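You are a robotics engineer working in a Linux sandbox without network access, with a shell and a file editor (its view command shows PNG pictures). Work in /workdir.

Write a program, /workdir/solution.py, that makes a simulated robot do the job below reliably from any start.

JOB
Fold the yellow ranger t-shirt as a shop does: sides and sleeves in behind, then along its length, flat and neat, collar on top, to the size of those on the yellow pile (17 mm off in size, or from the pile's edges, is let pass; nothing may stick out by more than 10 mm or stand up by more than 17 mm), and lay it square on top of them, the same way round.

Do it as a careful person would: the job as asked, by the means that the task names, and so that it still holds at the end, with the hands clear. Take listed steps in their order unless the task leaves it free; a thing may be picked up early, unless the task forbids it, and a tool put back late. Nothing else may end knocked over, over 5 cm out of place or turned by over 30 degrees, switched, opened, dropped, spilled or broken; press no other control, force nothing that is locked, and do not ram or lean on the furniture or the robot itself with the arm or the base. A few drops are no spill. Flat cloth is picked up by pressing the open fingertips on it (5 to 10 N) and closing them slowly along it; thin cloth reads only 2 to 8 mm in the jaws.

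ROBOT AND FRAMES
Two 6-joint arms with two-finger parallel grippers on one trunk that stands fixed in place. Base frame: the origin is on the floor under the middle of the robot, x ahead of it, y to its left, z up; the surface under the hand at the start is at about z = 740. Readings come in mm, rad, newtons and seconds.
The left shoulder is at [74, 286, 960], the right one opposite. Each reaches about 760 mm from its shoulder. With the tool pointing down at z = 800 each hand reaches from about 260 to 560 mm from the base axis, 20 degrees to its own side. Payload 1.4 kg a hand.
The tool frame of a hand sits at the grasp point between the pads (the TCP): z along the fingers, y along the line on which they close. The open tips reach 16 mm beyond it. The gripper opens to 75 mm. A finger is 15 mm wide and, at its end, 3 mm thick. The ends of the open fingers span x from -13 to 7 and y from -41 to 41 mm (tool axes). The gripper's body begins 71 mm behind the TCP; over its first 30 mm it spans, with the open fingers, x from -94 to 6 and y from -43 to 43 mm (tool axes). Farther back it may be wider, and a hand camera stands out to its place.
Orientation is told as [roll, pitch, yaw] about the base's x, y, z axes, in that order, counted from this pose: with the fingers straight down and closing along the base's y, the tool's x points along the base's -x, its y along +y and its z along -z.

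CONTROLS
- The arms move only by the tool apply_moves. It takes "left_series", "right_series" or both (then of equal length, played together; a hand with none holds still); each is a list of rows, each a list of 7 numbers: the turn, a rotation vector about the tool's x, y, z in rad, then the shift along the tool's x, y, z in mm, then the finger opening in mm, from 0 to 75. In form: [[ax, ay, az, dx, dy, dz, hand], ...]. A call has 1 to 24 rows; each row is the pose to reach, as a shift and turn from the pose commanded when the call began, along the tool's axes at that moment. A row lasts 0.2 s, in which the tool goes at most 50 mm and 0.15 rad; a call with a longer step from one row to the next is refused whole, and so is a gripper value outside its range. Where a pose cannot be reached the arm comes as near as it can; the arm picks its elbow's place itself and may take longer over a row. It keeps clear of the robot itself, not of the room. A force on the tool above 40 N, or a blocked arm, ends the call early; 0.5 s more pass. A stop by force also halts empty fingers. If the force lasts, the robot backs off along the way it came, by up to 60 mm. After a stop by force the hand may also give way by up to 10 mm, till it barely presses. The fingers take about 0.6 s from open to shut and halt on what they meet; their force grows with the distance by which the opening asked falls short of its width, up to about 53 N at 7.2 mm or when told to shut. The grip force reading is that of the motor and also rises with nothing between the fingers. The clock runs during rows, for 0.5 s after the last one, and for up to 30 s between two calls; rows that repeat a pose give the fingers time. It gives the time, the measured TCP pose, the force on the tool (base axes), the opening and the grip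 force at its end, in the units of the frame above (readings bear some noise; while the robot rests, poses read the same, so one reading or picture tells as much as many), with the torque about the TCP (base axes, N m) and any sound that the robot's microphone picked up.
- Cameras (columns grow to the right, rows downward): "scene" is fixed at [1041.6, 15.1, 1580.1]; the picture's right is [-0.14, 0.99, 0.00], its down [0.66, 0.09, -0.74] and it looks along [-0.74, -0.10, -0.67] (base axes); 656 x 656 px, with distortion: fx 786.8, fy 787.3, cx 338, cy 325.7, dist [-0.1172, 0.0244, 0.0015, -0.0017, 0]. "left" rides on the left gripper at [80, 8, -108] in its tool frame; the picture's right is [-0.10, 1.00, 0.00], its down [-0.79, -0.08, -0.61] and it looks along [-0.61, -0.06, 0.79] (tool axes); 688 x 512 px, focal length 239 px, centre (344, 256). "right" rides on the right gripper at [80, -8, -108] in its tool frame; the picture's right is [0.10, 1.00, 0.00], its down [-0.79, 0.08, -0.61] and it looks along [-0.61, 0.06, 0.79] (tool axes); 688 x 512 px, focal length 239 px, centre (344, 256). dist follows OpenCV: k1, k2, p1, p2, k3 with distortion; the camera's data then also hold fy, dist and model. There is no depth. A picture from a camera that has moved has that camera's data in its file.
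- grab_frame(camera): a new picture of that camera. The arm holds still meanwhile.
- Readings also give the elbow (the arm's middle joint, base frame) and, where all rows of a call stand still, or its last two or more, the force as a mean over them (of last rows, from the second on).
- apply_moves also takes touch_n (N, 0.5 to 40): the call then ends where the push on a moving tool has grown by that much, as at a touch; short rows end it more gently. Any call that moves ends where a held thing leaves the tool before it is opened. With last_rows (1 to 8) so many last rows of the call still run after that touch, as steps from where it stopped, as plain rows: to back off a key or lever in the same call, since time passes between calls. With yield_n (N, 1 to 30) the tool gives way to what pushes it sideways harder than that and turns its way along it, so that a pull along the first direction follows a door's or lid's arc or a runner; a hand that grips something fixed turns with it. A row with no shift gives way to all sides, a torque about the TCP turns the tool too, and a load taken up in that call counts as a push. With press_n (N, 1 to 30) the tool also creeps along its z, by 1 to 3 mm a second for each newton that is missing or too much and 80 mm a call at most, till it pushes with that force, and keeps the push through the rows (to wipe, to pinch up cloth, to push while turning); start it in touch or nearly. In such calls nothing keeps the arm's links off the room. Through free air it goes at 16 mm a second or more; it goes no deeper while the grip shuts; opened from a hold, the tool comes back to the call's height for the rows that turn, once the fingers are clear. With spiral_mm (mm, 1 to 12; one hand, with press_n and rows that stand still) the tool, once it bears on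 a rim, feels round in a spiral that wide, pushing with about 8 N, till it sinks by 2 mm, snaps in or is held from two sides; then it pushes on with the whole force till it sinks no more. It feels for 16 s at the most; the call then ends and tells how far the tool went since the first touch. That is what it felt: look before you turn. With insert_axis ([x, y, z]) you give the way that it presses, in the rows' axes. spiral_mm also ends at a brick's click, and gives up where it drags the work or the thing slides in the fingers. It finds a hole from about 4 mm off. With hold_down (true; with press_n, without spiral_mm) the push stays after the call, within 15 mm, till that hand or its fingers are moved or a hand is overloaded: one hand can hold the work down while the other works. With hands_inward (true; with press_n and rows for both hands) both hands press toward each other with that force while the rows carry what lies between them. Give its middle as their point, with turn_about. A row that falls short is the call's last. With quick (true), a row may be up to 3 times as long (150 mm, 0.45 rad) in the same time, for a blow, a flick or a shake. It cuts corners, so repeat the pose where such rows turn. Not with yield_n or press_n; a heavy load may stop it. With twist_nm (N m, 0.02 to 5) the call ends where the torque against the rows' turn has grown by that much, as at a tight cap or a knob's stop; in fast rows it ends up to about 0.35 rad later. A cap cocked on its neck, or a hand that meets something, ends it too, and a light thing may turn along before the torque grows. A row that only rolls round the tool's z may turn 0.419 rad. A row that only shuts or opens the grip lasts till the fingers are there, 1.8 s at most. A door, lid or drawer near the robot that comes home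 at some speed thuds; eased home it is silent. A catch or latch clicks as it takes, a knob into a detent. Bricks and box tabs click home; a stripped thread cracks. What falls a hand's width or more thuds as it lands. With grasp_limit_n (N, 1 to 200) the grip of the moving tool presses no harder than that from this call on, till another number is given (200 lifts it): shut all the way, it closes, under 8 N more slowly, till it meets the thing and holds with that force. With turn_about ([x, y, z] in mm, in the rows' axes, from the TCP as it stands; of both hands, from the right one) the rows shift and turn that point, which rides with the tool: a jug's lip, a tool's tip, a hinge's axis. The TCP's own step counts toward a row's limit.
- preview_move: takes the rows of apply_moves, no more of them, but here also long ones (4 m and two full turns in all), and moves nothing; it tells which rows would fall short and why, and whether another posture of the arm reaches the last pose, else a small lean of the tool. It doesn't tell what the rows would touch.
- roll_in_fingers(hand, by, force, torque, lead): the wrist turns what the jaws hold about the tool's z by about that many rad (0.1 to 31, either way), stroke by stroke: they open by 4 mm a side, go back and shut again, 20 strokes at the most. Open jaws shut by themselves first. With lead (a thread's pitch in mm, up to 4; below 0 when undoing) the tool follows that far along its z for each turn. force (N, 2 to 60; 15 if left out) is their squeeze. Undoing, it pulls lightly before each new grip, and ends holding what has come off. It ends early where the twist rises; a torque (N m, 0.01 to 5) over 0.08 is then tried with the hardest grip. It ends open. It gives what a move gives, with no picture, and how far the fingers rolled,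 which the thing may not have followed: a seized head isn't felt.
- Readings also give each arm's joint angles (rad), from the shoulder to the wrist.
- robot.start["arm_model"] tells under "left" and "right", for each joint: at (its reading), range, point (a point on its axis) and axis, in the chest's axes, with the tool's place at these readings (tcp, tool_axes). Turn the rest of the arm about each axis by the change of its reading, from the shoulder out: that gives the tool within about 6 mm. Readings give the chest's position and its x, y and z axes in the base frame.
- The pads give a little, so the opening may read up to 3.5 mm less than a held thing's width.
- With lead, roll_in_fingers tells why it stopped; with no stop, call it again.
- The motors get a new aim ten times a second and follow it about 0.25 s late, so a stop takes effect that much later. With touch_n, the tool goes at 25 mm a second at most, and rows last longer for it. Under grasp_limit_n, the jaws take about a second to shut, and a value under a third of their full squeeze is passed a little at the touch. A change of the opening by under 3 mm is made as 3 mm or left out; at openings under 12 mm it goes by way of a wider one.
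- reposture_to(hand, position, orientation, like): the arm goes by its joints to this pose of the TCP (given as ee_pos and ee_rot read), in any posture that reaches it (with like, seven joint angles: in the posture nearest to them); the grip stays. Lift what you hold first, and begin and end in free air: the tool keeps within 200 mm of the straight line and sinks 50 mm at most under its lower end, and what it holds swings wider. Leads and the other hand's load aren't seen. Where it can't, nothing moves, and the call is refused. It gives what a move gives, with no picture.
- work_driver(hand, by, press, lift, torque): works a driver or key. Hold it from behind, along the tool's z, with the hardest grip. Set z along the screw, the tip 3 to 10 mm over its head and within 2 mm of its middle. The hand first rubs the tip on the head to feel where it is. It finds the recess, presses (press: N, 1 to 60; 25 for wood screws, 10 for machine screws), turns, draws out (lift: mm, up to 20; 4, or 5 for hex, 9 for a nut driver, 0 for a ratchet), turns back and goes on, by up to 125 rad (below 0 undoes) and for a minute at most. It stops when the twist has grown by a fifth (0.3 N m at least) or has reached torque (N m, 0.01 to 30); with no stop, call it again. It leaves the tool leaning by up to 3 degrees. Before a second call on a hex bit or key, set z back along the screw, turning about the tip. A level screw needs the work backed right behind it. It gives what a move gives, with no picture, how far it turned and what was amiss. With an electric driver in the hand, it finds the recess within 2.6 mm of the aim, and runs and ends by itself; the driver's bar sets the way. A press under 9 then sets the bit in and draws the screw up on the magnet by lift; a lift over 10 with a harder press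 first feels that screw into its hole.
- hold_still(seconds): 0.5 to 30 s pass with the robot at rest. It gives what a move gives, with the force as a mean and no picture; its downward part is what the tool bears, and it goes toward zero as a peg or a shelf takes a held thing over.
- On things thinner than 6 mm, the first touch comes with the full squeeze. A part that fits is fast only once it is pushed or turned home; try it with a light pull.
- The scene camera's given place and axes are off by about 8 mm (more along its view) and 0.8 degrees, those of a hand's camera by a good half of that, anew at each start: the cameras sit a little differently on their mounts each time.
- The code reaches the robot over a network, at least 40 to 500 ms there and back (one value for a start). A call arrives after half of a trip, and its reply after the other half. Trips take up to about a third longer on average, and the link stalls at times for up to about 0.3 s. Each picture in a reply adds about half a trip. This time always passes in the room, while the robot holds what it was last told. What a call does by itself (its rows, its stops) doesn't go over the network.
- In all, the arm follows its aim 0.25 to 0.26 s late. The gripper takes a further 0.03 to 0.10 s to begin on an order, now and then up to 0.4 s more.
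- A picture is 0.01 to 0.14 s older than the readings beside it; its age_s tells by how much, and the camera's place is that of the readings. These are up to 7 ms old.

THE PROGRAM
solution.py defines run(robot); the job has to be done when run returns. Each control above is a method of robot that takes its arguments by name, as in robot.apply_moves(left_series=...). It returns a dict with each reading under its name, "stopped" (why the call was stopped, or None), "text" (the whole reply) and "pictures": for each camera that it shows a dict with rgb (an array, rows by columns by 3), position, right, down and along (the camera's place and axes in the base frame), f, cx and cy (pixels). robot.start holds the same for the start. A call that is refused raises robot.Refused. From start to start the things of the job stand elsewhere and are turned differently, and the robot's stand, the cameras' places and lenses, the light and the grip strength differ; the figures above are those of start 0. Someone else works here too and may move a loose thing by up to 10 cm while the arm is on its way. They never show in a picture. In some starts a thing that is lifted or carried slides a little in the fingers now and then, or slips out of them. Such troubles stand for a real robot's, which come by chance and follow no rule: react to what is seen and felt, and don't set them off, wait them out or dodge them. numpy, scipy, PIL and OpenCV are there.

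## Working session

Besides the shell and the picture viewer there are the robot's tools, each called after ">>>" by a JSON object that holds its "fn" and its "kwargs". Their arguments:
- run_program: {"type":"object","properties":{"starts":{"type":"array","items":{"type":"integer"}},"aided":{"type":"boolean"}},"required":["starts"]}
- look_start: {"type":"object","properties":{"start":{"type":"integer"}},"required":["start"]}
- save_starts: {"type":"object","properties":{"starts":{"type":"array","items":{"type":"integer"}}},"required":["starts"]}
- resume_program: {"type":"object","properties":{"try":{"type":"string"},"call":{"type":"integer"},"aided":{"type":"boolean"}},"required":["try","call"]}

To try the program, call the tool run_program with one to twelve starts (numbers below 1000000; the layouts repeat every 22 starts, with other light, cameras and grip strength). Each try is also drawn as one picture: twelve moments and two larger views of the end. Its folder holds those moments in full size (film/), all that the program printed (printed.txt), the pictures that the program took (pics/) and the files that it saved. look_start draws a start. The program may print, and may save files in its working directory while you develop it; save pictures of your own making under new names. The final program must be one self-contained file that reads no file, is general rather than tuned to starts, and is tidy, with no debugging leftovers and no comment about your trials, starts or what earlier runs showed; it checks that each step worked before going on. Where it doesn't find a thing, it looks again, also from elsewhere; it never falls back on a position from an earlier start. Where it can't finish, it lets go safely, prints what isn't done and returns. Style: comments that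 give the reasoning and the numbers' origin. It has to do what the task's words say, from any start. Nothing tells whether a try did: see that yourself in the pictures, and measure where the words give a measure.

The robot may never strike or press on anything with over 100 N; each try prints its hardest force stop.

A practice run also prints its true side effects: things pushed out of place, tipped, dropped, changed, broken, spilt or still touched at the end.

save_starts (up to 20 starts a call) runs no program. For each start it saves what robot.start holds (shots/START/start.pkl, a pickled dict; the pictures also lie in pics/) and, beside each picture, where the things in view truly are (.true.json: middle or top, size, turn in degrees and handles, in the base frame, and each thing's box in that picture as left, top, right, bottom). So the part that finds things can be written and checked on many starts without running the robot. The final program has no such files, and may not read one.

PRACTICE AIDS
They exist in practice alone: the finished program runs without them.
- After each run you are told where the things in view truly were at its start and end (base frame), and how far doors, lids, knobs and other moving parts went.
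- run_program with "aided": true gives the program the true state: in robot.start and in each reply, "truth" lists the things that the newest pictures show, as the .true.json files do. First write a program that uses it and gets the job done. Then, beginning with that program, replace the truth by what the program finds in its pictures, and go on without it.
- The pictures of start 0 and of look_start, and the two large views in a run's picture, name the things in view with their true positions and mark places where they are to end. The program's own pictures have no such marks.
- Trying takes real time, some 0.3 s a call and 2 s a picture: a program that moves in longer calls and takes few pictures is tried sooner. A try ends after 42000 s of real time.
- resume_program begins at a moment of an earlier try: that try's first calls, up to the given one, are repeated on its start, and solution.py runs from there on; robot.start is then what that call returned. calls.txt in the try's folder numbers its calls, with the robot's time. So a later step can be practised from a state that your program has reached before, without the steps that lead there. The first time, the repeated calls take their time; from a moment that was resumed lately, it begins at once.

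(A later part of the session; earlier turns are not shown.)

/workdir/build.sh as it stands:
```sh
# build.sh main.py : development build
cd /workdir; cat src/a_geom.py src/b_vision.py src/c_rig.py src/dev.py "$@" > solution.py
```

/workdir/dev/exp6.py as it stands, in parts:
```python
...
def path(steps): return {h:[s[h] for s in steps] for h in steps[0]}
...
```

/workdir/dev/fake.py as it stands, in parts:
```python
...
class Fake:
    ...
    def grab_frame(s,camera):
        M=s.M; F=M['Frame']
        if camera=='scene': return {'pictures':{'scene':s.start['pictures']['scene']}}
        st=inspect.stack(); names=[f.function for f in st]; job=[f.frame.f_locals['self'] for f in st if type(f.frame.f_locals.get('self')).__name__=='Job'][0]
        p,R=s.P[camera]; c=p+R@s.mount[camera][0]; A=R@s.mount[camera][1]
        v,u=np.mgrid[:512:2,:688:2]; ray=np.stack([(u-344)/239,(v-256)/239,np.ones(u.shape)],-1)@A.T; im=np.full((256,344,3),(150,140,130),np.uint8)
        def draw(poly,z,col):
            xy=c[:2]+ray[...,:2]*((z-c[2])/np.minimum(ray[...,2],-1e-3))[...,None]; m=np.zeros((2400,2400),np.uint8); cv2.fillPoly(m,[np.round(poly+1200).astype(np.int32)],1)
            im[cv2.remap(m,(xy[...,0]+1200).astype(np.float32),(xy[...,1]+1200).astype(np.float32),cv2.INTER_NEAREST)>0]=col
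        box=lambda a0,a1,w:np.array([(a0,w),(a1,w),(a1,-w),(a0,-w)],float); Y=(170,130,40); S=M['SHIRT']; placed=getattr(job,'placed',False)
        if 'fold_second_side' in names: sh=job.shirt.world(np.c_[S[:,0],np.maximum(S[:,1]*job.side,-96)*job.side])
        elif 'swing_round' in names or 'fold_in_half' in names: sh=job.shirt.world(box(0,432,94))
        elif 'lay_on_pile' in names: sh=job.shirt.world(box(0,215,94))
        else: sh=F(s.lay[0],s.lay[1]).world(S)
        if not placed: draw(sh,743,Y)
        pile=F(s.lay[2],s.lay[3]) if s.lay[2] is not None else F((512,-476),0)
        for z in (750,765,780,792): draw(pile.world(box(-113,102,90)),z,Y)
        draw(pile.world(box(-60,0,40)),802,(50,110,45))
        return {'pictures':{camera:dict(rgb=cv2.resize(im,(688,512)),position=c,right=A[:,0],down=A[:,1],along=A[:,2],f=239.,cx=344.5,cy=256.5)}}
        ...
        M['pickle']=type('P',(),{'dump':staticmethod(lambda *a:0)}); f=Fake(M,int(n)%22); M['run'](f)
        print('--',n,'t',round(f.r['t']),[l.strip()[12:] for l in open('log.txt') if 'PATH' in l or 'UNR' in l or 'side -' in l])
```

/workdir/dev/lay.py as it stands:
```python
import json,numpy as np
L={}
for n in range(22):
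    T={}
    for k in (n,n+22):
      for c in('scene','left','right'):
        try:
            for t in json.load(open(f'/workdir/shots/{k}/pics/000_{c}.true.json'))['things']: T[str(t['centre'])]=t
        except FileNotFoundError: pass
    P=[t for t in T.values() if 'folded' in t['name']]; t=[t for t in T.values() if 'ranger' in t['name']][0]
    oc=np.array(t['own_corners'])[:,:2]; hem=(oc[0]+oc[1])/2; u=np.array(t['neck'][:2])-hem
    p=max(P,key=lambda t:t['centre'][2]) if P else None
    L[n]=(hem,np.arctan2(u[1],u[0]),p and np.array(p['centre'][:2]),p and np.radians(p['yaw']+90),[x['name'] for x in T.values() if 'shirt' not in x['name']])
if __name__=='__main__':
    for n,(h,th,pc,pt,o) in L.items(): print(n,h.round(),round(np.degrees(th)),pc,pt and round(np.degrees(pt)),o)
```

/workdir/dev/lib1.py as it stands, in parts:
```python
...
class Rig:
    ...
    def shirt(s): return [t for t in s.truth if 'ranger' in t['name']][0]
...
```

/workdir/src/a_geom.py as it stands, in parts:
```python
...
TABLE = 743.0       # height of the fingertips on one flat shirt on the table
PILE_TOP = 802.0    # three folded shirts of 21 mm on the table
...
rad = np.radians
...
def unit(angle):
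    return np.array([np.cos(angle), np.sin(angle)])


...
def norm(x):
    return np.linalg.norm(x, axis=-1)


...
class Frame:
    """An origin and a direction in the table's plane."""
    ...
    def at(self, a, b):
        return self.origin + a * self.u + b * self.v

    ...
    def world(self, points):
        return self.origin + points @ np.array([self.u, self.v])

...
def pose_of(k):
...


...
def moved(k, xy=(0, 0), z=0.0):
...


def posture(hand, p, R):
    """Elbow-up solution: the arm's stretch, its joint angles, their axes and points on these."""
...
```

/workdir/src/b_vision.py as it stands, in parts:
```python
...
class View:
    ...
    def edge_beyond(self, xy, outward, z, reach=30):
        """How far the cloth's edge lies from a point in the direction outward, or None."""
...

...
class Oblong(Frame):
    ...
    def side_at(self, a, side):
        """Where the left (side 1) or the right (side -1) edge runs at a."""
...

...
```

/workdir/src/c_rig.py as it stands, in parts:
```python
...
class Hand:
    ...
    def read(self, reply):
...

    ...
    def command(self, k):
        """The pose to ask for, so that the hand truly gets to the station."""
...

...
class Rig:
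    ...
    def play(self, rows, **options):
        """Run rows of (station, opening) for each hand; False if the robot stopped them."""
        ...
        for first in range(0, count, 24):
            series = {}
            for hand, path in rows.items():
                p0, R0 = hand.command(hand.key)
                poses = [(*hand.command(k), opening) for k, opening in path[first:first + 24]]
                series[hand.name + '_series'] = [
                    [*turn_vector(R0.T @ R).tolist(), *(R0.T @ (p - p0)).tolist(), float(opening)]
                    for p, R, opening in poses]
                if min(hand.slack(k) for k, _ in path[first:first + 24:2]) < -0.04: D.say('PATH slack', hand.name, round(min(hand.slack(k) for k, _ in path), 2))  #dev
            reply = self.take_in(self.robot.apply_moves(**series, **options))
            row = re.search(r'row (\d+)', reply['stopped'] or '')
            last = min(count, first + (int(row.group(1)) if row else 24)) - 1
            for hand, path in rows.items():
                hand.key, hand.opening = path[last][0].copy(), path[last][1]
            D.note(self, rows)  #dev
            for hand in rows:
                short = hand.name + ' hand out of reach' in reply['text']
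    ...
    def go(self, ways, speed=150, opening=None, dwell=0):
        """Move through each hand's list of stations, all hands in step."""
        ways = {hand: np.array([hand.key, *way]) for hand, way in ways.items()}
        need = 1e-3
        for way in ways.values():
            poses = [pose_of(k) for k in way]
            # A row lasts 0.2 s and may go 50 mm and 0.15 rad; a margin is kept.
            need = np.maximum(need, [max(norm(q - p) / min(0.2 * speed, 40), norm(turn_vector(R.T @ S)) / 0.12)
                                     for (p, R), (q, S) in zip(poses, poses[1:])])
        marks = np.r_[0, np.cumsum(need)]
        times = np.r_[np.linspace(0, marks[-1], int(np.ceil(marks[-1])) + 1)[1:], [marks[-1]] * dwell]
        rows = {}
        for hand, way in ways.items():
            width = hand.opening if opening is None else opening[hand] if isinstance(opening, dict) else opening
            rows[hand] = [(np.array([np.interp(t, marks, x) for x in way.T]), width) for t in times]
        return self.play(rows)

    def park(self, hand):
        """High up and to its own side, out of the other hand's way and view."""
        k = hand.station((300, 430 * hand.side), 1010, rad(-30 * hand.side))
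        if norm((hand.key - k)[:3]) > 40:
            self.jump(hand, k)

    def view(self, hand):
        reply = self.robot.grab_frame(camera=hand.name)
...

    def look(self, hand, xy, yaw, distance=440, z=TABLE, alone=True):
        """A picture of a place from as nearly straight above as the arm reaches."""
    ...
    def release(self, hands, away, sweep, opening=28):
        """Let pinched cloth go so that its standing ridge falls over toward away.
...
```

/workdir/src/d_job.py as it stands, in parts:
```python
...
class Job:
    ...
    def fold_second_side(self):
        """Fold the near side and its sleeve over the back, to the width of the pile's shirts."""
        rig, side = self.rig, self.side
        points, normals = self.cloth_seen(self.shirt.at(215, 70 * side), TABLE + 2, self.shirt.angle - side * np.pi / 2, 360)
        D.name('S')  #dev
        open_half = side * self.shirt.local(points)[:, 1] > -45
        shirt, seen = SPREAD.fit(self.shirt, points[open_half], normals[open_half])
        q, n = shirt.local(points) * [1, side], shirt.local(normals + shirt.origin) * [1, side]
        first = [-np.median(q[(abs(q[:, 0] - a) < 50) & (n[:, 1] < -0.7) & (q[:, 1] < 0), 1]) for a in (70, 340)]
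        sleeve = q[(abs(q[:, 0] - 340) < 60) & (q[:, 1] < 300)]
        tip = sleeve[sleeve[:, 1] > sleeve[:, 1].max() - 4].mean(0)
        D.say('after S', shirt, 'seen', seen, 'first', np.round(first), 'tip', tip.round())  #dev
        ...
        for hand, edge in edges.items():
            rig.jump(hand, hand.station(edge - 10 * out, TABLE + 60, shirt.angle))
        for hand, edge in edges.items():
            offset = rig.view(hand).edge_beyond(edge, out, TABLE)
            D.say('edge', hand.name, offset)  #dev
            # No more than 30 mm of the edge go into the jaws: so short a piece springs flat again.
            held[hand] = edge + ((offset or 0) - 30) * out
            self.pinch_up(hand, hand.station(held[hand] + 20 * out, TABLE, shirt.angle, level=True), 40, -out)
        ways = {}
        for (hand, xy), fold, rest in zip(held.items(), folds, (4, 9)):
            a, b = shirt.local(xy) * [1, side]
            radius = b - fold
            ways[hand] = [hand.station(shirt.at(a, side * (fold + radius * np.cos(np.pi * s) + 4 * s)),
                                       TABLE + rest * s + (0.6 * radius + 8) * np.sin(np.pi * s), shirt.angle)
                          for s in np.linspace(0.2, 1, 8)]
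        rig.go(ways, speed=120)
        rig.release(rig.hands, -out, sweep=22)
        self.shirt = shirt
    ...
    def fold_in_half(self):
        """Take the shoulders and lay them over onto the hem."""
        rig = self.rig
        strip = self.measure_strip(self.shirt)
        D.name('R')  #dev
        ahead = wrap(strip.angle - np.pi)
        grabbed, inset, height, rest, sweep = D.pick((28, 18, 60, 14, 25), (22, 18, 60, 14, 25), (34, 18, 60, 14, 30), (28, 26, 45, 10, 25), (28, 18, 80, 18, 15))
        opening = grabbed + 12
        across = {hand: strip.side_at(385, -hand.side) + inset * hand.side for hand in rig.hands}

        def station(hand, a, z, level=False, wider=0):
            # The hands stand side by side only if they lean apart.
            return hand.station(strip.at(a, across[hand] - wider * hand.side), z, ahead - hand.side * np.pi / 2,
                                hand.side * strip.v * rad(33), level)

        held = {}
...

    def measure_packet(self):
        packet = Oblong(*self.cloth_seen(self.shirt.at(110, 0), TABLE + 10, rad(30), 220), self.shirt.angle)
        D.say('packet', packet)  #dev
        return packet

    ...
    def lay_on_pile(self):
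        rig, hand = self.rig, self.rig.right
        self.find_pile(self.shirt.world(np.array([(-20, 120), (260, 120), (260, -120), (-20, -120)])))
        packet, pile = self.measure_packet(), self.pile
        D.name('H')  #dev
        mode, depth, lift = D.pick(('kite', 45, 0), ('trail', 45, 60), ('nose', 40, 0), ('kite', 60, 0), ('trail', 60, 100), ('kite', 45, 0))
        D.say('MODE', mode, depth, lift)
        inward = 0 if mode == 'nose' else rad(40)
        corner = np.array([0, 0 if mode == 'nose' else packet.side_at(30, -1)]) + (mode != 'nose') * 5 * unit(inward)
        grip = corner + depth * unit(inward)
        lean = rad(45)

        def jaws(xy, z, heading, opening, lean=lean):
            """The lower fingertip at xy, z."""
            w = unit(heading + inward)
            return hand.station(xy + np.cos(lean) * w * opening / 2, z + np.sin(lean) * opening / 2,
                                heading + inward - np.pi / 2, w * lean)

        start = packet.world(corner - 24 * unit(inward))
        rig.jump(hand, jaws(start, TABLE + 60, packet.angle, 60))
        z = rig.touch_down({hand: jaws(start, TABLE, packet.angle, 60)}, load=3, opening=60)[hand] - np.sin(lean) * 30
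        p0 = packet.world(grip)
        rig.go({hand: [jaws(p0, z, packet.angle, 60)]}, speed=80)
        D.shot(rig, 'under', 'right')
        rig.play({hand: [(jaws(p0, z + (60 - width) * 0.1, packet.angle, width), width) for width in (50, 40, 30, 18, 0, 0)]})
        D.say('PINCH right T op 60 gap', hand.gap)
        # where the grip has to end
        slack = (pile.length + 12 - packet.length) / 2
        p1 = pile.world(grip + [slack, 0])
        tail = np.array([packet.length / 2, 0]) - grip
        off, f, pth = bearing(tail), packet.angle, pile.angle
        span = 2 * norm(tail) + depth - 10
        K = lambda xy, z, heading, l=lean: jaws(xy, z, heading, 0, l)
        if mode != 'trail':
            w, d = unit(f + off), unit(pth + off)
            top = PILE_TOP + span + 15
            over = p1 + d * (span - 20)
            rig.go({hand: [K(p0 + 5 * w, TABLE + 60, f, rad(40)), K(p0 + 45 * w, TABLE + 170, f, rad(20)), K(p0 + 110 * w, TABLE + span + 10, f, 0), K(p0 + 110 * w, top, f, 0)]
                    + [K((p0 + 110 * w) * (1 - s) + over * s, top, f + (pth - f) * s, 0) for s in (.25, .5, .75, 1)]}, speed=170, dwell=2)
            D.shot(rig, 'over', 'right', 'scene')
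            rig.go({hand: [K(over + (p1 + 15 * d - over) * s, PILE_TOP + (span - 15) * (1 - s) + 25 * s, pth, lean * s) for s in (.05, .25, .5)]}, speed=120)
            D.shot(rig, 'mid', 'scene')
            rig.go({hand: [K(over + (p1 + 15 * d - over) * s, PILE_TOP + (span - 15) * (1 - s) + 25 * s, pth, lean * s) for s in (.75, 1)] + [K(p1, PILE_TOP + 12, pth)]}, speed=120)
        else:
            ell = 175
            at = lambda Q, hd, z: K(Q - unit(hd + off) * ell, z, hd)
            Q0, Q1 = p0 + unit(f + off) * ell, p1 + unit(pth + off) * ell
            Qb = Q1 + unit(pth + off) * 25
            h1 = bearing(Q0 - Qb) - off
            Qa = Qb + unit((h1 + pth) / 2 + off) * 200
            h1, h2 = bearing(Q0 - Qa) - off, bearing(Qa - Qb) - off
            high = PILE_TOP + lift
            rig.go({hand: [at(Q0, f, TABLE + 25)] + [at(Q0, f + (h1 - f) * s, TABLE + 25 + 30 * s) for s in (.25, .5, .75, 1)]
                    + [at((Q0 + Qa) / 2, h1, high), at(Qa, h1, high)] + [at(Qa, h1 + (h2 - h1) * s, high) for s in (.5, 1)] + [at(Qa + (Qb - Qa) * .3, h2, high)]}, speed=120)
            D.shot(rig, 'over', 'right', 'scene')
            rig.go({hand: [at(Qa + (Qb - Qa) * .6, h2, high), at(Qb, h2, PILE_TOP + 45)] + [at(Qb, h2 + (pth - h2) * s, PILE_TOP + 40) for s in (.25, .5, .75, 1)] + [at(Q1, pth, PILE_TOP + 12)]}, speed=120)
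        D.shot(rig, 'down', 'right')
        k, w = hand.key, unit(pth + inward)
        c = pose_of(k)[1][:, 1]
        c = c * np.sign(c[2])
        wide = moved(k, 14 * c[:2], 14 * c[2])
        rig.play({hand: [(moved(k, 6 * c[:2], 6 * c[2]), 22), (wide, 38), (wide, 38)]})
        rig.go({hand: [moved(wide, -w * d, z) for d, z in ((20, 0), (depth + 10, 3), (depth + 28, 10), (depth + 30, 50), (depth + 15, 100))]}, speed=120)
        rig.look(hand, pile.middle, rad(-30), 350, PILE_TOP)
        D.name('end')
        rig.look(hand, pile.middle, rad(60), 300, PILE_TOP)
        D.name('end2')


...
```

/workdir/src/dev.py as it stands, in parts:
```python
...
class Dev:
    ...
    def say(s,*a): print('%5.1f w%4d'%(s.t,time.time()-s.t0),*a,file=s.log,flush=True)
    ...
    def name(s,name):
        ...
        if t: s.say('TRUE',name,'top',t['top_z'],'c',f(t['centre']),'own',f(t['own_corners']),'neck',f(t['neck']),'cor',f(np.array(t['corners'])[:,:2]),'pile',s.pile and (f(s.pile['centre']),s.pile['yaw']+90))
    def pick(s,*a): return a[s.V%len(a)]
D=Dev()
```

```bash
cd /workdir; python3 - <<'EOF'
p='/workdir/src/c_rig.py'; s=open(p).read()
i=s.index("        rows = {}\n        for hand in hands:\n            k = hand.key")
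s=s[:i]+'''        rows = {}
        for hand in hands:
            side = pose_of(hand.key)[1][:, 1]
            side = side * np.sign(side[:2] @ away)
            side[2] = max(side[2], 0)
            rows[hand] = [(moved(hand.key, side[:2] * width / 2, side[2] * width / 2), width)
                          for width in (opening / 2, opening)]
        self.play(rows)
        self.go({hand: [hand.station(hand.key[:2] + away * sweep * share, hand.key[2] + rise, hand.key[3], hand.key[4:])
                        for share, rise in ((0.5, 5), (1, 10), (1, 40), (0.5, 80))] for hand in hands}, speed=130)


'''
open(p,'w').write(s)
p='/workdir/src/d_job.py'; s=open(p).read()
s=s.replace("self.shirt.at(215, 70 * side), TABLE + 2, self.shirt.angle - side * np.pi / 2, 360)","self.shirt.at(215, 140 * side), TABLE + 2, self.shirt.angle - side * np.pi / 2, 400)")
a=s.index("        grabbed, inset, height"); b=s.index("        opening = grabbed + 12")
s=s[:a]+"""        grabbed, inset, lift, pull, height, rest, tilt, sweep = D.pick(
            (28, 18, 140, 40, 80, 14, 15, 25), (22, 18, 140, 40, 110, 14, 15, 25), (34, 18, 140, 40, 80, 16, 20, 30),
            (28, 18, 60, 0, 60, 14, 0, 25), (28, 26, 170, 50, 120, 14, 25, 20))
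        D.say('HVAR', grabbed, inset, lift, pull, height, rest, tilt, sweep)
"""+s[b:]
s=s.replace("""        def station(hand, a, z, level=False, wider=0):""","""        def station(hand, a, z, level=False, wider=0, tilt=0):""")
s=s.replace("hand.side * strip.v * rad(33), level)","hand.side * strip.v * rad(33) + strip.u * rad(tilt), level)")
a=s.index("        ways = {}\n        for hand, a in held.items():"); b=s.index("    def measure_packet")
s=s[:a]+"""        # Lifting draws the strip nearer, so that the hem comes well within reach.
        rig.go({hand: [station(hand, a + da, TABLE + z, wider=3) for da, z in (
            (0.3 * pull, 0.5 * lift), (pull, lift), (-60, (lift + height) / 2), (-130, height))] for hand, a in held.items()}, speed=120)
        drawn = [rig.view(hand).edge_beyond(strip.at(70, 0), -strip.u, TABLE, reach=90) for hand in rig.hands]
        D.name('halfH')  #dev
        D.say('drawn', drawn)  #dev
        hem = 70 - np.mean([x for x in drawn if x is not None] or [70 - pull - 0.4 * lift])
        ways = {}
        for hand, a in held.items():
            end = hem + 434 - a
            ways[hand] = [station(hand, a, TABLE + z, wider=3, tilt=tilt * share) for a, z, share in (
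                (end + 70, 0.75 * height, 0.3), (end + 15, 0.3 * height + 14, 0.8), (end, rest, 1))]
        rig.go(ways, speed=120)
        rig.release(rig.hands, -strip.u, sweep=sweep, opening=30)
        self.shirt = Frame(strip.at(hem + 220, 0), ahead)

"""+s[b:]
s=s.replace("        rig.look(hand, pile.middle, rad(-30), 350, PILE_TOP)","        self.placed = True\n        rig.look(hand, pile.middle, rad(-30), 350, PILE_TOP)")
open(p,'w').write(s)
p='/workdir/dev/fake.py'; s=open(p).read()
s=s.replace("elif 'swing_round' in names or","elif 'fold_in_half' in names and 'view' in names and s.r['left_finger_gap']<6: sh=job.shirt.world(box(100,332,94))\n        elif 'swing_round' in names or")
s=s.replace("[l.strip()[12:] for l in open('log.txt') if 'PATH' in l or 'UNR' in l or 'side -' in l]","[l.strip()[:3]+l.strip()[11:].replace('PATH slack','') for l in open('log.txt') if 'PATH' in l or 'UNR' in l or 'side -' in l]")
open(p,'w').write(s)
EOF
bash build.sh src/d_job.py; time python3 dev/fake.py $(python3 -c "print(*[2200+23*i for i in range(22)])")
```

```text
-- 2200 t 164 ['148  right -0.13']
-- 2223 t 160 ['153  right -0.6']
-- 2246 t 161 []
-- 2269 t 159 []
EXC the right hand cannot reach its place
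-- 2292 t 134 ['133 UNREACHABLE right [ 3.4730e+02 -3.1200e+01  8.2421e+02 -1.6400e+00  1.1900e+00  3.3000e-01] -0.19518935142562155']
-- 2315 t 161 ['154  right -0.69']
-- 2338 t 163 []
-- 2361 t 162 []
-- 2384 t 159 ['152  right -0.12']
-- 2407 t 163 ['142  right -0.3', '148  right -0.3']
EXC the right hand cannot reach its place
-- 2430 t 133 ['19.side -1 {1: np.float64(-0.3204386977276317), -1: 0}', '133 UNREACHABLE right [ 3.4839e+02  2.2290e+01  8.2421e+02 -1.5000e+00  1.1800e+00  5.0000e-01] -0.11599158239492335']
-- 2453 t 160 []
-- 2476 t 163 ['19.side -1 {1: np.float64(-0.04166219266463202), -1: 0}']
-- 2499 t 158 []
-- 2522 t 160 []
-- 2545 t 161 ['154  right -0.25']
EXC the right hand cannot reach its place
-- 2568 t 133 ['132 UNREACHABLE right [ 3.4662e+02 -3.2190e+01  8.2421e+02 -1.6400e+00  1.1900e+00  3.3000e-01] -0.1946617272778628']
-- 2591 t 160 ['153  right -0.55']
-- 2614 t 157 []
-- 2637 t 162 ['19.side -1 {1: np.float64(-0.13675491696691153), -1: 0}']
-- 2660 t 162 []
-- 2683 t 161 []
real	1m2.970s
user	1m18.239s
sys	0m1.122s
```

```bash
cd /workdir; cat > dev/t7.py <<'EOF'
exec(open('/workdir/src/a_geom.py').read())
import sys; sys.path.insert(0,'/workdir/dev')
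from lay import L
def lim(k):
    st,q,_,_=posture('right',*pose_of(k)); v=[(502-st)/200,q[1]+1.4,2.95-q[2],1.48-abs(q[3]),1.98-abs(q[5])]; i=int(np.argmin(v)); return v[i],'s2346'[i]
def maxlean(xy,z,d,flip):
    best=None;why=''
    for l in range(70,-1,-5):
        s,w=lim(np.r_[xy,z,d+flip*np.pi/2,unit(d)*rad(l)])
        if s>=0: return '%2d%s'%(l,why or ' ')
        why=w
    return '--'+why
for flip in(-1,1):
  print('flip',flip,'dirs 0 20 40 60 90')
  for xy in ((330,-130),(380,-130),(450,-130),(330,-30),(380,-30)): print(xy,[maxlean(np.array(xy),765,rad(d),flip) for d in (0,20,40,60,90)])
  for n,(h,th,pc,pt,_) in L.items():
    if pc is None or n not in(0,1,4,5,10,11,14,15,18,19,20,21): continue
    f=Frame(pc,pt); g=f.at(-114+35,-94+29); print(n,g.round(),round(np.degrees(pt)),[maxlean(g,815,pt+rad(d),flip) for d in (0,20,40,60,90)],'nose',maxlean(f.at(-74,0),815,pt,flip))
EOF
python3 dev/t7.py
```

```text
flip -1 dirs 0 20 40 60 90
(330, -130) ['--6', '453', '554', '70 ', '70 ']
(380, -130) ['604', '554', '604', '70 ', '70 ']
(450, -130) ['654', '604', '70 ', '70 ', '70 ']
(330, -30) ['--6', '604', '554', '654', '70 ']
(380, -30) ['--6', '604', '604', '70 ', '70 ']
0 [ 253. -605.] -30 ['70 ', '70 ', '70 ', '654', '354'] nose 654
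1 [ 325. -582.] 29 ['70 ', '504', '304', '204', '204'] nose 70 
4 [ 217. -474.] -2 ['70 ', '70 ', '70 ', '604', '454'] nose 70 
5 [ 272. -591.] 15 ['70 ', '604', '404', '304', '254'] nose 70 
10 [ 299. -515.] -15 ['70 ', '70 ', '70 ', '70 ', '404'] nose 553
11 [ 286. -394.] -11 ['353', '70 ', '70 ', '70 ', '654'] nose 303
14 [ 328. -359.] 6 ['503', '70 ', '70 ', '70 ', '554'] nose 353
15 [ 335. -705.] 19 ['55s', '--s', '--s', '--s', ' 04'] nose 70 
18 [ 278. -481.] 11 ['70 ', '70 ', '654', '504', '404'] nose 70 
19 [ 399. -504.] -32 ['654', '70 ', '70 ', '70 ', '554'] nose 654
20 [ 402. -598.] -13 ['70 ', '70 ', '70 ', '35s', ' 5s'] nose 70 
21 [ 274. -387.] -9 ['353', '70 ', '70 ', '70 ', '654'] nose 303
flip 1 dirs 0 20 40 60 90
(330, -130) ['70 ', '554', '453', '106', '--6']
(380, -130) ['70 ', '604', '554', '--6', '--6']
(450, -130) ['70 ', '654', '604', '70 ', '--6']
(330, -30) ['70 ', '70 ', '604', '554', '--6']
(380, -30) ['70 ', '70 ', '604', '604', '--6']
0 [ 253. -605.] -30 ['654', '--6', '--6', '--6', '--6'] nose 503
1 [ 325. -582.] 29 ['--6', '--6', '--6', '--6', '204'] nose --6
4 [ 217. -474.] -2 ['--6', '--6', '70 ', '70 ', '504'] nose  56
5 [ 272. -591.] 15 ['--6', '--6', '--6', '--6', '254'] nose --6
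10 [ 299. -515.] -15 ['206', '--6', '--6', '--6', '--6'] nose 403
11 [ 286. -394.] -11 ['303', ' 06', '--6', '--6', '70 '] nose 353
14 [ 328. -359.] 6 ['353', '--6', '--6', '--6', '--6'] nose 353
15 [ 335. -705.] 19 ['--6', '--6', '--6', '--6', ' 54'] nose --6
18 [ 278. -481.] 11 ['--6', '--6', '--6', '604', '404'] nose --6
19 [ 399. -504.] -32 ['654', '654', '--6', '--6', '--6'] nose 70 
20 [ 402. -598.] -13 ['70 ', '--6', '--6', '--6', '--6'] nose 70 
21 [ 274. -387.] -9 ['253', ' 06', '--6', '--6', '70 '] nose 303
```

```bash
cd /workdir; python3 - <<'EOF'
p='/workdir/src/d_job.py'; s=open(p).read()
a=s.index("        inward = 0 if mode"); b=s.index("        start = packet.world(corner")
s=s[:a]+'''        grip = np.array([depth, 0]) if mode == 'nose' else np.array([0, packet.side_at(30, -1)]) + (5 + depth) * unit(rad(40))
        shortfall = (pile.length + 12 - packet.length) / 2
        p0, p1 = packet.world(grip), pile.world(grip + [shortfall, 0])
        lean = rad(45)

        def jaws(xy, z, heading, opening, lean=lean, plain=False):
            """The lower fingertip at xy, z."""
            w = unit(heading + inward)
            k = np.r_[xy, z, heading + inward - np.pi / 2 + roll, w * lean]
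            c = pose_of(k)[1][:, 1]
            k[:3] += c * opening / 2
            return k if plain else hand.station(k[:2], k[2], k[3], k[4:])

        options = []
        for inward in rad([0, 10, 20] if mode == 'nose' else [40, 30, 20, 10, 0]):
            depth = grip[0] / np.cos(inward) - 4 * np.sin(2 * inward)
            for roll in rad([0, 15]):
                for last in rad([45, 35, 25]):
                    ease = min(hand.slack(jaws(p0 - (depth + 24) * unit(packet.angle + inward), z, packet.angle, 60, plain=True)) for z in (TABLE, TABLE + 60))
                    ease = min(ease, hand.slack(jaws(p1, PILE_TOP + 12, pile.angle, 0, last, True)), hand.slack(jaws(p1 - (depth + 28) * unit(pile.angle + inward), PILE_TOP + 15, pile.angle, 38, last, True)))
                    options.append((min(ease, 0) * 10 - abs(inward - rad(0 if mode == 'nose' else 40)) * .3 - roll * .3 + last * .5, inward, roll, last, depth, ease))
        _, inward, roll, last, depth, ease = max(options)
        D.say('OPT', np.degrees([inward, roll, last]).round(), round(ease, 2))
'''+s[b:]
s=s.replace("start = packet.world(corner - 24 * unit(inward))","start = packet.world(grip - (depth + 24) * unit(inward))")
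s=s.replace("[hand] - np.sin(lean) * 30\n        p0 = packet.world(grip)\n","[hand] - jaws(start, 0, packet.angle, 60, plain=True)[2]\n")
s=s.replace("""        # where the grip has to end
        slack = (pile.length + 12 - packet.length) / 2
        p1 = pile.world(grip + [slack, 0])
""","")
s=s.replace("span = 2 * norm(tail) + depth - 10","span = 2 * norm(tail) + depth - (0 if mode == 'nose' else 10)")
s=s.replace("pth, lean * s)","pth, last * s)").replace("[K(p1, PILE_TOP + 12, pth)]","[K(p1, PILE_TOP + 12, pth, last)]")
s=s.replace("at = lambda Q, hd, z: K(Q - unit(hd + off) * ell, z, hd)","at = lambda Q, hd, z: K(Q - unit(hd + off) * ell, z, hd, lean if z < PILE_TOP else last)")
open(p,'w').write(s)
p='/workdir/src/c_rig.py'; s=open(p).read()
s=s.replace("D.say('PATH slack', hand.name, round(min(hand.slack(k) for k, _ in path), 2))","D.bad(hand, path)")
open(p,'w').write(s)
p='/workdir/src/dev.py'; s=open(p).read()
s=s.replace("    def pick(","""    def bad(s,hand,path):
        k=min((k for k,_ in path),key=hand.slack); st,q,_,_=posture(hand.name,*hand.command(k)); v=[(502-st)/200,q[1]+1.4,2.95-q[2],1.48-abs(q[3]),1.98-abs(q[5])]
        s.say('PATH slack',hand.name[0],round(min(v),2),'s2346'[int(np.argmin(v))],k[:3].round(),np.degrees(k[3:]).round())
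    def pick(""")
open(p,'w').write(s)
p='/workdir/dev/fake.py'; s=open(p).read()
s=s.replace("or 'side -' in l]","or 'OPT' in l or 'MODE' in l]")
open(p,'w').write(s)
EOF
bash build.sh src/d_job.py; time (python3 dev/fake.py $(python3 -c "print(*[2200+23*i for i in range(11)])") & python3 dev/fake.py $(python3 -c "print(*[2200+23*i for i in range(11,22)])"); wait)
```

```text
-- 2200 t 164 ['133 MODE trail 60 100', '133 OPT [40.  0. 45.] 0.13', '148  r -0.13 s [ 636. -575.  902.] [ 7. 49. 18.]']
-- 2223 t 160 ['133 MODE kite 45 0', '133 OPT [20.  0. 35.] 0.1', '153  r -0.18 4 [ 305. -600.  922.] [-41.  23.  26.]']
-- 2246 t 161 ['133 MODE kite 45 0', '133 OPT [40.  0. 45.] 0.13']
-- 2269 t 159 ['132 MODE trail 45 60', '132 OPT [40.  0. 45.] 0.33']
-- 2292 t 160 ['133 MODE nose 40 0', '133 OPT [20.  0. 45.] 0.04']
-- 2315 t 161 ['133 MODE kite 60 0', '133 OPT [20.  0. 45.] 0.12']
-- 2338 t 163 ['132 MODE trail 60 100', '132 OPT [40.  0. 45.] 0.13']
-- 2361 t 162 ['134 MODE kite 45 0', '134 OPT [40.  0. 45.] 0.13']
-- 2384 t 159 ['132 MODE kite 45 0', '132 OPT [40.  0. 45.] 0.13', '152  r -0.12 4 [ 253. -571.  924.] [-45.  32.  32.]']
-- 2407 t 163 ['133 MODE trail 45 60', '133 OPT [40.  0. 45.] 0.14', '142  r -0.3 s [ 745. -363.  862.] [28. 40. 34.]', '148  r -0.3 s [ 745. -363.  862.] [28. 40. 34.]']
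-- 2430 t 161 ['133 MODE nose 40 0', '133 OPT [20.  0. 45.] 0.1']
-- 2453 t 160 ['133 MODE kite 60 0', '133 OPT [40.  0. 45.] 0.23']
-- 2476 t 163 ['133 MODE trail 60 100', '133 OPT [40.  0. 45.] 0.31']
-- 2499 t 158 ['132 MODE kite 45 0', '132 OPT [40.  0. 45.] 0.13']
-- 2522 t 160 ['134 MODE kite 45 0', '134 OPT [40.  0. 45.] 0.34']
-- 2545 t 161 ['133 MODE trail 45 60', '133 OPT [ 0. 15. 45.] -0.09', '154  r -0.24 4 [ 303. -703.  924.] [-56.  43.  15.]']
-- 2568 t 159 ['132 MODE nose 40 0', '132 OPT [20.  0. 45.] 0.04']
-- 2591 t 160 ['133 MODE kite 60 0', '133 OPT [30.  0. 45.] 0.1']
-- 2614 t 157 ['131 MODE trail 60 100', '131 OPT [40.  0. 45.] 0.13']
-- 2637 t 162 ['133 MODE kite 45 0', '133 OPT [40.  0. 45.] 0.31']
-- 2660 t 162 ['133 MODE kite 45 0', '133 OPT [40.  0. 45.] 0.13']
-- 2683 t 161 ['132 MODE trail 45 60', '132 OPT [40.  0. 45.] 0.23']
real	0m47.104s
user	1m31.002s
sys	0m1.534s
```

```bash
cd /workdir; python3 - <<'EOF'
p='/workdir/src/d_job.py'; s=open(p).read()
s=s.replace("""[moved(wide, -w * d, z) for d, z in ((20, 0), (depth + 10, 3), (depth + 28, 10), (depth + 30, 50), (depth + 15, 100))]}""",
"""[hand.station(wide[:2] - w * d, wide[2] + z, wide[3], wide[4:] * share) for d, z, share in ((20, 0, 1), (depth + 10, 3, 1), (depth + 28, 10, 1), (depth + 30, 50, .7), (depth + 15, 100, .4))]}""")
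open(p,'w').write(s)
R=[(1,0,0),(2,1,5),(3,2,1),(4,4,2),(5,0,3),(6,3,4),(10,2,2),(11,1,3),(14,4,0),(16,0,2),(19,3,5),(21,4,1)]
print([22*[V for V in range(120,150) if V%5==h and V%6==t][0]+l for l,h,t in R])
EOF
bash build.sh src/d_job.py; python3 dev/fake.py 2641
```

```text
[2641, 2884, 2797, 2952, 2975, 3262, 2694, 3113, 3182, 3096, 3165, 3079]
-- 2641 t 160 ['133 MODE kite 45 0', '133 OPT [20.  0. 35.] 0.1']
```

>>> {"fn": "run_program", "kwargs": {"starts": [2641,2884,2797,2952,2975,3262,2694,3113,3182,3096,3165,3079], "aided": true}}

```text
start 2641: the program ran to its end; ended at 183 s after 120 calls; force stops 1, the hardest at 42 N; side effects: none; picture: runs/018_start2641/film.png
truly, at the start (base frame, mm): yellow ranger t-shirt middle [494.0, -44.0, 742.0], its own corners (two of the hem, then the upper outer ends) [[234.0, 72.0, 742.0], [301.0, -254.0, 742.0], [657.0, -268.0, 743.0], [555.0, 226.0, 743.0]], the middle of its top edge [693.0, -3.0, 742.0], 100% lying open; folded yellow t-shirt middle [363.0, -487.0, 792.0], turned -61.0 degrees; folded yellow t-shirt middle [372.0, -488.0, 771.0], turned -60.0 degrees; folded yellow t-shirt middle [365.0, -487.0, 750.0], turned -62.0 degrees
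truly, at the end (base frame, mm): yellow ranger t-shirt middle [493.0, -39.0, 752.0], its own corners (two of the hem, then the upper outer ends) [[612.0, 14.0, 751.0], [607.0, -72.0, 755.0], [490.0, -8.0, 745.0], [504.0, -87.0, 752.0]], the middle of its top edge [584.0, -29.0, 746.0], 30% lying open; folded yellow t-shirt middle [365.0, -487.0, 750.0], turned -62.0 degrees; folded yellow t-shirt middle [372.0, -488.0, 771.0], turned -60.0 degrees; folded yellow t-shirt middle [363.0, -487.0, 792.0], turned -61.0 degrees
EXC row 1 steps farther than a row can; nothing moved

start 2884: the program ran to its end; ended at 43 s after 37 calls; force stops 0; side effects: ranger tee is still touched; picture: runs/018_start2884/film.png
truly, at the start (base frame, mm): yellow ranger t-shirt middle [412.0, -39.0, 742.0], its own corners (two of the hem, then the upper outer ends) [[198.0, 150.0, 742.0], [165.0, -182.0, 742.0], [501.0, -301.0, 743.0], [551.0, 201.0, 743.0]], the middle of its top edge [614.0, -59.0, 742.0], 100% lying open; folded yellow t-shirt middle [347.0, -488.0, 792.0], turned -115.0 degrees; folded yellow t-shirt middle [354.0, -491.0, 771.0], turned -114.0 degrees; folded yellow t-shirt middle [351.0, -482.0, 750.0], turned -117.0 degrees
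truly, at the end (base frame, mm): yellow ranger t-shirt middle [407.0, -33.0, 743.0], its own corners (two of the hem, then the upper outer ends) [[199.0, 128.0, 742.0], [156.0, -158.0, 742.0], [486.0, -295.0, 742.0], [544.0, 202.0, 743.0]], the middle of its top edge [610.0, -57.0, 742.0], 100% lying open
EXC row 1 steps farther than a row can; nothing moved

start 2797: the program ran to its end; ended at 50 s after 52 calls; force stops 0; side effects: none; picture: runs/018_start2797/film.png
truly, at the start (base frame, mm): yellow ranger t-shirt middle [441.0, 60.0, 742.0], its own corners (two of the hem, then the upper outer ends) [[234.0, 256.0, 742.0], [189.0, -74.0, 742.0], [520.0, -204.0, 741.0], [587.0, 295.0, 743.0]], the middle of its top edge [642.0, 33.0, 742.0], 100% lying open; folded yellow t-shirt middle [442.0, -307.0, 793.0], turned -72.0 degrees; folded yellow t-shirt middle [453.0, -305.0, 772.0], turned -71.0 degrees; folded yellow t-shirt middle [446.0, -300.0, 751.0], turned -74.0 degrees
truly, at the end (base frame, mm): yellow ranger t-shirt middle [441.0, 60.0, 742.0], its own corners (two of the hem, then the upper outer ends) [[234.0, 256.0, 742.0], [189.0, -74.0, 742.0], [520.0, -204.0, 741.0], [587.0, 295.0, 743.0]], the middle of its top edge [642.0, 33.0, 742.0], 100% lying open
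EXC the right hand got no hold of the cloth

start 2952: the program ran to its end; ended at 31 s after 30 calls; force stops 0; side effects: none; picture: runs/018_start2952/film.png
truly, at the start (base frame, mm): yellow ranger t-shirt middle [421.0, -91.0, 742.0], its own corners (two of the hem, then the upper outer ends) [[186.0, 70.0, 742.0], [193.0, -263.0, 742.0], [541.0, -341.0, 743.0], [530.0, 164.0, 743.0]], the middle of its top edge [624.0, -87.0, 742.0], 100% lying open; folded yellow t-shirt middle [298.0, -412.0, 792.0], turned -92.0 degrees; folded yellow t-shirt middle [308.0, -415.0, 771.0], turned -91.0 degrees; folded yellow t-shirt middle [302.0, -411.0, 750.0], turned -94.0 degrees
truly, at the end (base frame, mm): yellow ranger t-shirt middle [421.0, -91.0, 742.0], its own corners (two of the hem, then the upper outer ends) [[186.0, 70.0, 742.0], [193.0, -263.0, 742.0], [541.0, -341.0, 743.0], [530.0, 164.0, 743.0]], the middle of its top edge [624.0, -87.0, 742.0], 100% lying open; folded yellow t-shirt middle [298.0, -412.0, 792.0], turned -92.0 degrees; folded yellow t-shirt middle [308.0, -415.0, 771.0], turned -91.0 degrees; folded yellow t-shirt middle [302.0, -411.0, 750.0], turned -94.0 degrees
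EXC the pile was not found

start 2975: the program ran to its end; ended at 54 s after 37 calls; force stops 0; side effects: ranger tee is still touched; picture: runs/018_start2975/film.png
truly, at the start (base frame, mm): yellow ranger t-shirt middle [450.0, -26.0, 742.0], its own corners (two of the hem, then the upper outer ends) [[257.0, 183.0, 742.0], [190.0, -143.0, 742.0], [512.0, -297.0, 743.0], [613.0, 198.0, 743.0]], the middle of its top edge [649.0, -67.0, 742.0], 100% lying open; folded yellow t-shirt middle [331.0, -508.0, 792.0], turned -75.0 degrees; folded yellow t-shirt middle [342.0, -505.0, 771.0], turned -74.0 degrees; folded yellow t-shirt middle [335.0, -499.0, 750.0], turned -77.0 degrees
truly, at the end (base frame, mm): yellow ranger t-shirt middle [444.0, -18.0, 743.0], its own corners (two of the hem, then the upper outer ends) [[253.0, 165.0, 742.0], [181.0, -114.0, 742.0], [493.0, -287.0, 742.0], [608.0, 199.0, 743.0]], the middle of its top edge [643.0, -66.0, 742.0], 100% lying open
EXC row 1 steps farther than a row can; nothing moved

start 3262: the program ran to its end; ended at 28 s after 30 calls; force stops 0; side effects: none; picture: runs/018_start3262/film.png
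truly, at the start (base frame, mm): yellow ranger t-shirt middle [406.0, 2.0, 742.0], its own corners (two of the hem, then the upper outer ends) [[170.0, 161.0, 742.0], [180.0, -172.0, 742.0], [529.0, -247.0, 743.0], [513.0, 258.0, 743.0]], the middle of its top edge [609.0, 8.0, 742.0], 100% lying open; folded yellow t-shirt middle [380.0, -442.0, 792.0], turned -113.0 degrees; folded yellow t-shirt middle [387.0, -446.0, 771.0], turned -112.0 degrees; folded yellow t-shirt middle [383.0, -437.0, 750.0], turned -114.0 degrees
truly, at the end (base frame, mm): yellow ranger t-shirt middle [406.0, 2.0, 742.0], its own corners (two of the hem, then the upper outer ends) [[170.0, 161.0, 742.0], [180.0, -172.0, 742.0], [529.0, -247.0, 743.0], [513.0, 258.0, 743.0]], the middle of its top edge [609.0, 8.0, 742.0], 100% lying open
EXC row 1 steps farther than a row can; nothing moved

start 2694: the program ran to its end; ended at 62 s after 48 calls; force stops 0; side effects: none; picture: runs/018_start2694/film.png
truly, at the start (base frame, mm): yellow ranger t-shirt middle [539.0, -111.0, 742.0], its own corners (two of the hem, then the upper outer ends) [[341.0, 94.0, 742.0], [282.0, -234.0, 742.0], [607.0, -380.0, 743.0], [697.0, 117.0, 743.0]], the middle of its top edge [739.0, -147.0, 742.0], 100% lying open; folded yellow t-shirt middle [392.0, -473.0, 792.0], turned -105.0 degrees; folded yellow t-shirt middle [400.0, -482.0, 771.0], turned -104.0 degrees; folded yellow t-shirt middle [395.0, -473.0, 750.0], turned -107.0 degrees
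truly, at the end (base frame, mm): yellow ranger t-shirt middle [459.0, -20.0, 745.0], its own corners (two of the hem, then the upper outer ends) [[293.0, 189.0, 742.0], [483.0, 211.0, 753.0], [447.0, -133.0, 746.0], [401.0, -156.0, 741.0]], the middle of its top edge [510.0, -209.0, 742.0], 73% lying open
EXC the shirt did not come to lie flat on its face

start 3113: the program ran to its end; ended at 170 s after 129 calls; force stops 1, the hardest at 40 N; side effects: none; picture: runs/018_start3113/film.png
truly, at the start (base frame, mm): yellow ranger t-shirt middle [512.0, 94.0, 742.0], its own corners (two of the hem, then the upper outer ends) [[244.0, 191.0, 742.0], [334.0, -129.0, 742.0], [691.0, -118.0, 743.0], [554.0, 367.0, 743.0]], the middle of its top edge [707.0, 148.0, 742.0], 100% lying open; folded yellow t-shirt middle [376.0, -346.0, 792.0], turned -101.0 degrees; folded yellow t-shirt middle [385.0, -357.0, 771.0], turned -100.0 degrees; folded yellow t-shirt middle [380.0, -349.0, 750.0], turned -102.0 degrees
truly, at the end (base frame, mm): yellow ranger t-shirt middle [495.0, 6.0, 752.0], its own corners (two of the hem, then the upper outer ends) [[596.0, 56.0, 748.0], [598.0, -28.0, 754.0], [490.0, 45.0, 747.0], [525.0, -35.0, 755.0]], the middle of its top edge [561.0, 16.0, 771.0], 28% lying open; folded yellow t-shirt middle [380.0, -349.0, 750.0], turned -102.0 degrees; folded yellow t-shirt middle [376.0, -346.0, 792.0], turned -101.0 degrees; folded yellow t-shirt middle [385.0, -357.0, 771.0], turned -100.0 degrees
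EXC row 1 steps farther than a row can; nothing moved

start 3182: the program ran to its end; ended at 224 s after 137 calls; force stops 1, the hardest at 40 N; side effects: none; picture: runs/018_start3182/film.png
truly, at the start (base frame, mm): yellow ranger t-shirt middle [537.0, 94.0, 742.0], its own corners (two of the hem, then the upper outer ends) [[278.0, 213.0, 742.0], [342.0, -114.0, 742.0], [698.0, -132.0, 743.0], [601.0, 364.0, 743.0]], the middle of its top edge [736.0, 133.0, 742.0], 100% lying open; folded yellow t-shirt middle [400.0, -286.0, 792.0], turned -84.0 degrees; folded yellow t-shirt middle [412.0, -282.0, 771.0], turned -83.0 degrees; folded yellow t-shirt middle [406.0, -279.0, 750.0], turned -86.0 degrees
truly, at the end (base frame, mm): yellow ranger t-shirt middle [452.0, 54.0, 752.0], its own corners (two of the hem, then the upper outer ends) [[557.0, 97.0, 750.0], [545.0, 39.0, 750.0], [473.0, 97.0, 749.0], [468.0, 3.0, 757.0]], the middle of its top edge [549.0, 66.0, 748.0], 26% lying open; folded yellow t-shirt middle [406.0, -279.0, 750.0], turned -86.0 degrees; folded yellow t-shirt middle [400.0, -286.0, 792.0], turned -84.0 degrees; folded yellow t-shirt middle [412.0, -282.0, 771.0], turned -83.0 degrees
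EXC row 1 steps farther than a row can; nothing moved

start 3096: the program ran to its end; ended at 67 s after 52 calls; force stops 0; side effects: none; picture: runs/018_start3096/film.png
truly, at the start (base frame, mm): yellow ranger t-shirt middle [479.0, 128.0, 742.0], its own corners (two of the hem, then the upper outer ends) [[221.0, 250.0, 742.0], [282.0, -78.0, 742.0], [637.0, -99.0, 743.0], [546.0, 397.0, 743.0]], the middle of its top edge [678.0, 165.0, 742.0], 100% lying open; folded yellow t-shirt middle [401.0, -419.0, 792.0], turned -96.0 degrees; folded yellow t-shirt middle [411.0, -425.0, 771.0], turned -95.0 degrees; folded yellow t-shirt middle [405.0, -421.0, 750.0], turned -98.0 degrees
truly, at the end (base frame, mm): yellow ranger t-shirt middle [479.0, 128.0, 742.0], its own corners (two of the hem, then the upper outer ends) [[221.0, 250.0, 742.0], [282.0, -78.0, 742.0], [637.0, -99.0, 743.0], [546.0, 397.0, 743.0]], the middle of its top edge [678.0, 165.0, 742.0], 100% lying open
EXC the right hand got no hold of the cloth

start 3165: the program ran to its end; ended at 61 s after 59 calls; force stops 0; side effects: ranger tee is still touched; picture: runs/018_start3165/film.png
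truly, at the start (base frame, mm): yellow ranger t-shirt middle [541.0, -52.0, 742.0], its own corners (two of the hem, then the upper outer ends) [[324.0, 134.0, 742.0], [296.0, -198.0, 742.0], [634.0, -313.0, 743.0], [676.0, 190.0, 743.0]], the middle of its top edge [743.0, -69.0, 742.0], 100% lying open; folded yellow t-shirt middle [500.0, -491.0, 792.0], turned -122.0 degrees; folded yellow t-shirt middle [505.0, -494.0, 771.0], turned -121.0 degrees; folded yellow t-shirt middle [503.0, -487.0, 750.0], turned -123.0 degrees
truly, at the end (base frame, mm): yellow ranger t-shirt middle [533.0, -59.0, 743.0], its own corners (two of the hem, then the upper outer ends) [[305.0, 104.0, 742.0], [299.0, -173.0, 749.0], [631.0, -312.0, 743.0], [652.0, 186.0, 742.0]], the middle of its top edge [737.0, -67.0, 742.0], 99% lying open; folded yellow t-shirt middle [503.0, -487.0, 750.0], turned -123.0 degrees; folded yellow t-shirt middle [500.0, -491.0, 792.0], turned -122.0 degrees; folded yellow t-shirt middle [505.0, -494.0, 771.0], turned -121.0 degrees
EXC the right hand got no hold of the cloth

start 3079: the program ran to its end; ended at 60 s after 52 calls; force stops 0; side effects: none; picture: runs/018_start3079/film.png
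truly, at the start (base frame, mm): yellow ranger t-shirt middle [414.0, 74.0, 742.0], its own corners (two of the hem, then the upper outer ends) [[174.0, 228.0, 742.0], [192.0, -104.0, 742.0], [542.0, -172.0, 743.0], [515.0, 332.0, 743.0]], the middle of its top edge [617.0, 85.0, 742.0], 100% lying open; folded yellow t-shirt middle [362.0, -335.0, 792.0], turned -99.0 degrees; folded yellow t-shirt middle [371.0, -344.0, 771.0], turned -98.0 degrees; folded yellow t-shirt middle [366.0, -340.0, 750.0], turned -100.0 degrees
truly, at the end (base frame, mm): yellow ranger t-shirt middle [414.0, 74.0, 742.0], its own corners (two of the hem, then the upper outer ends) [[175.0, 227.0, 742.0], [191.0, -103.0, 742.0], [542.0, -172.0, 743.0], [515.0, 332.0, 742.0]], the middle of its top edge [617.0, 85.0, 742.0], 100% lying open
EXC the right hand got no hold of the cloth
```

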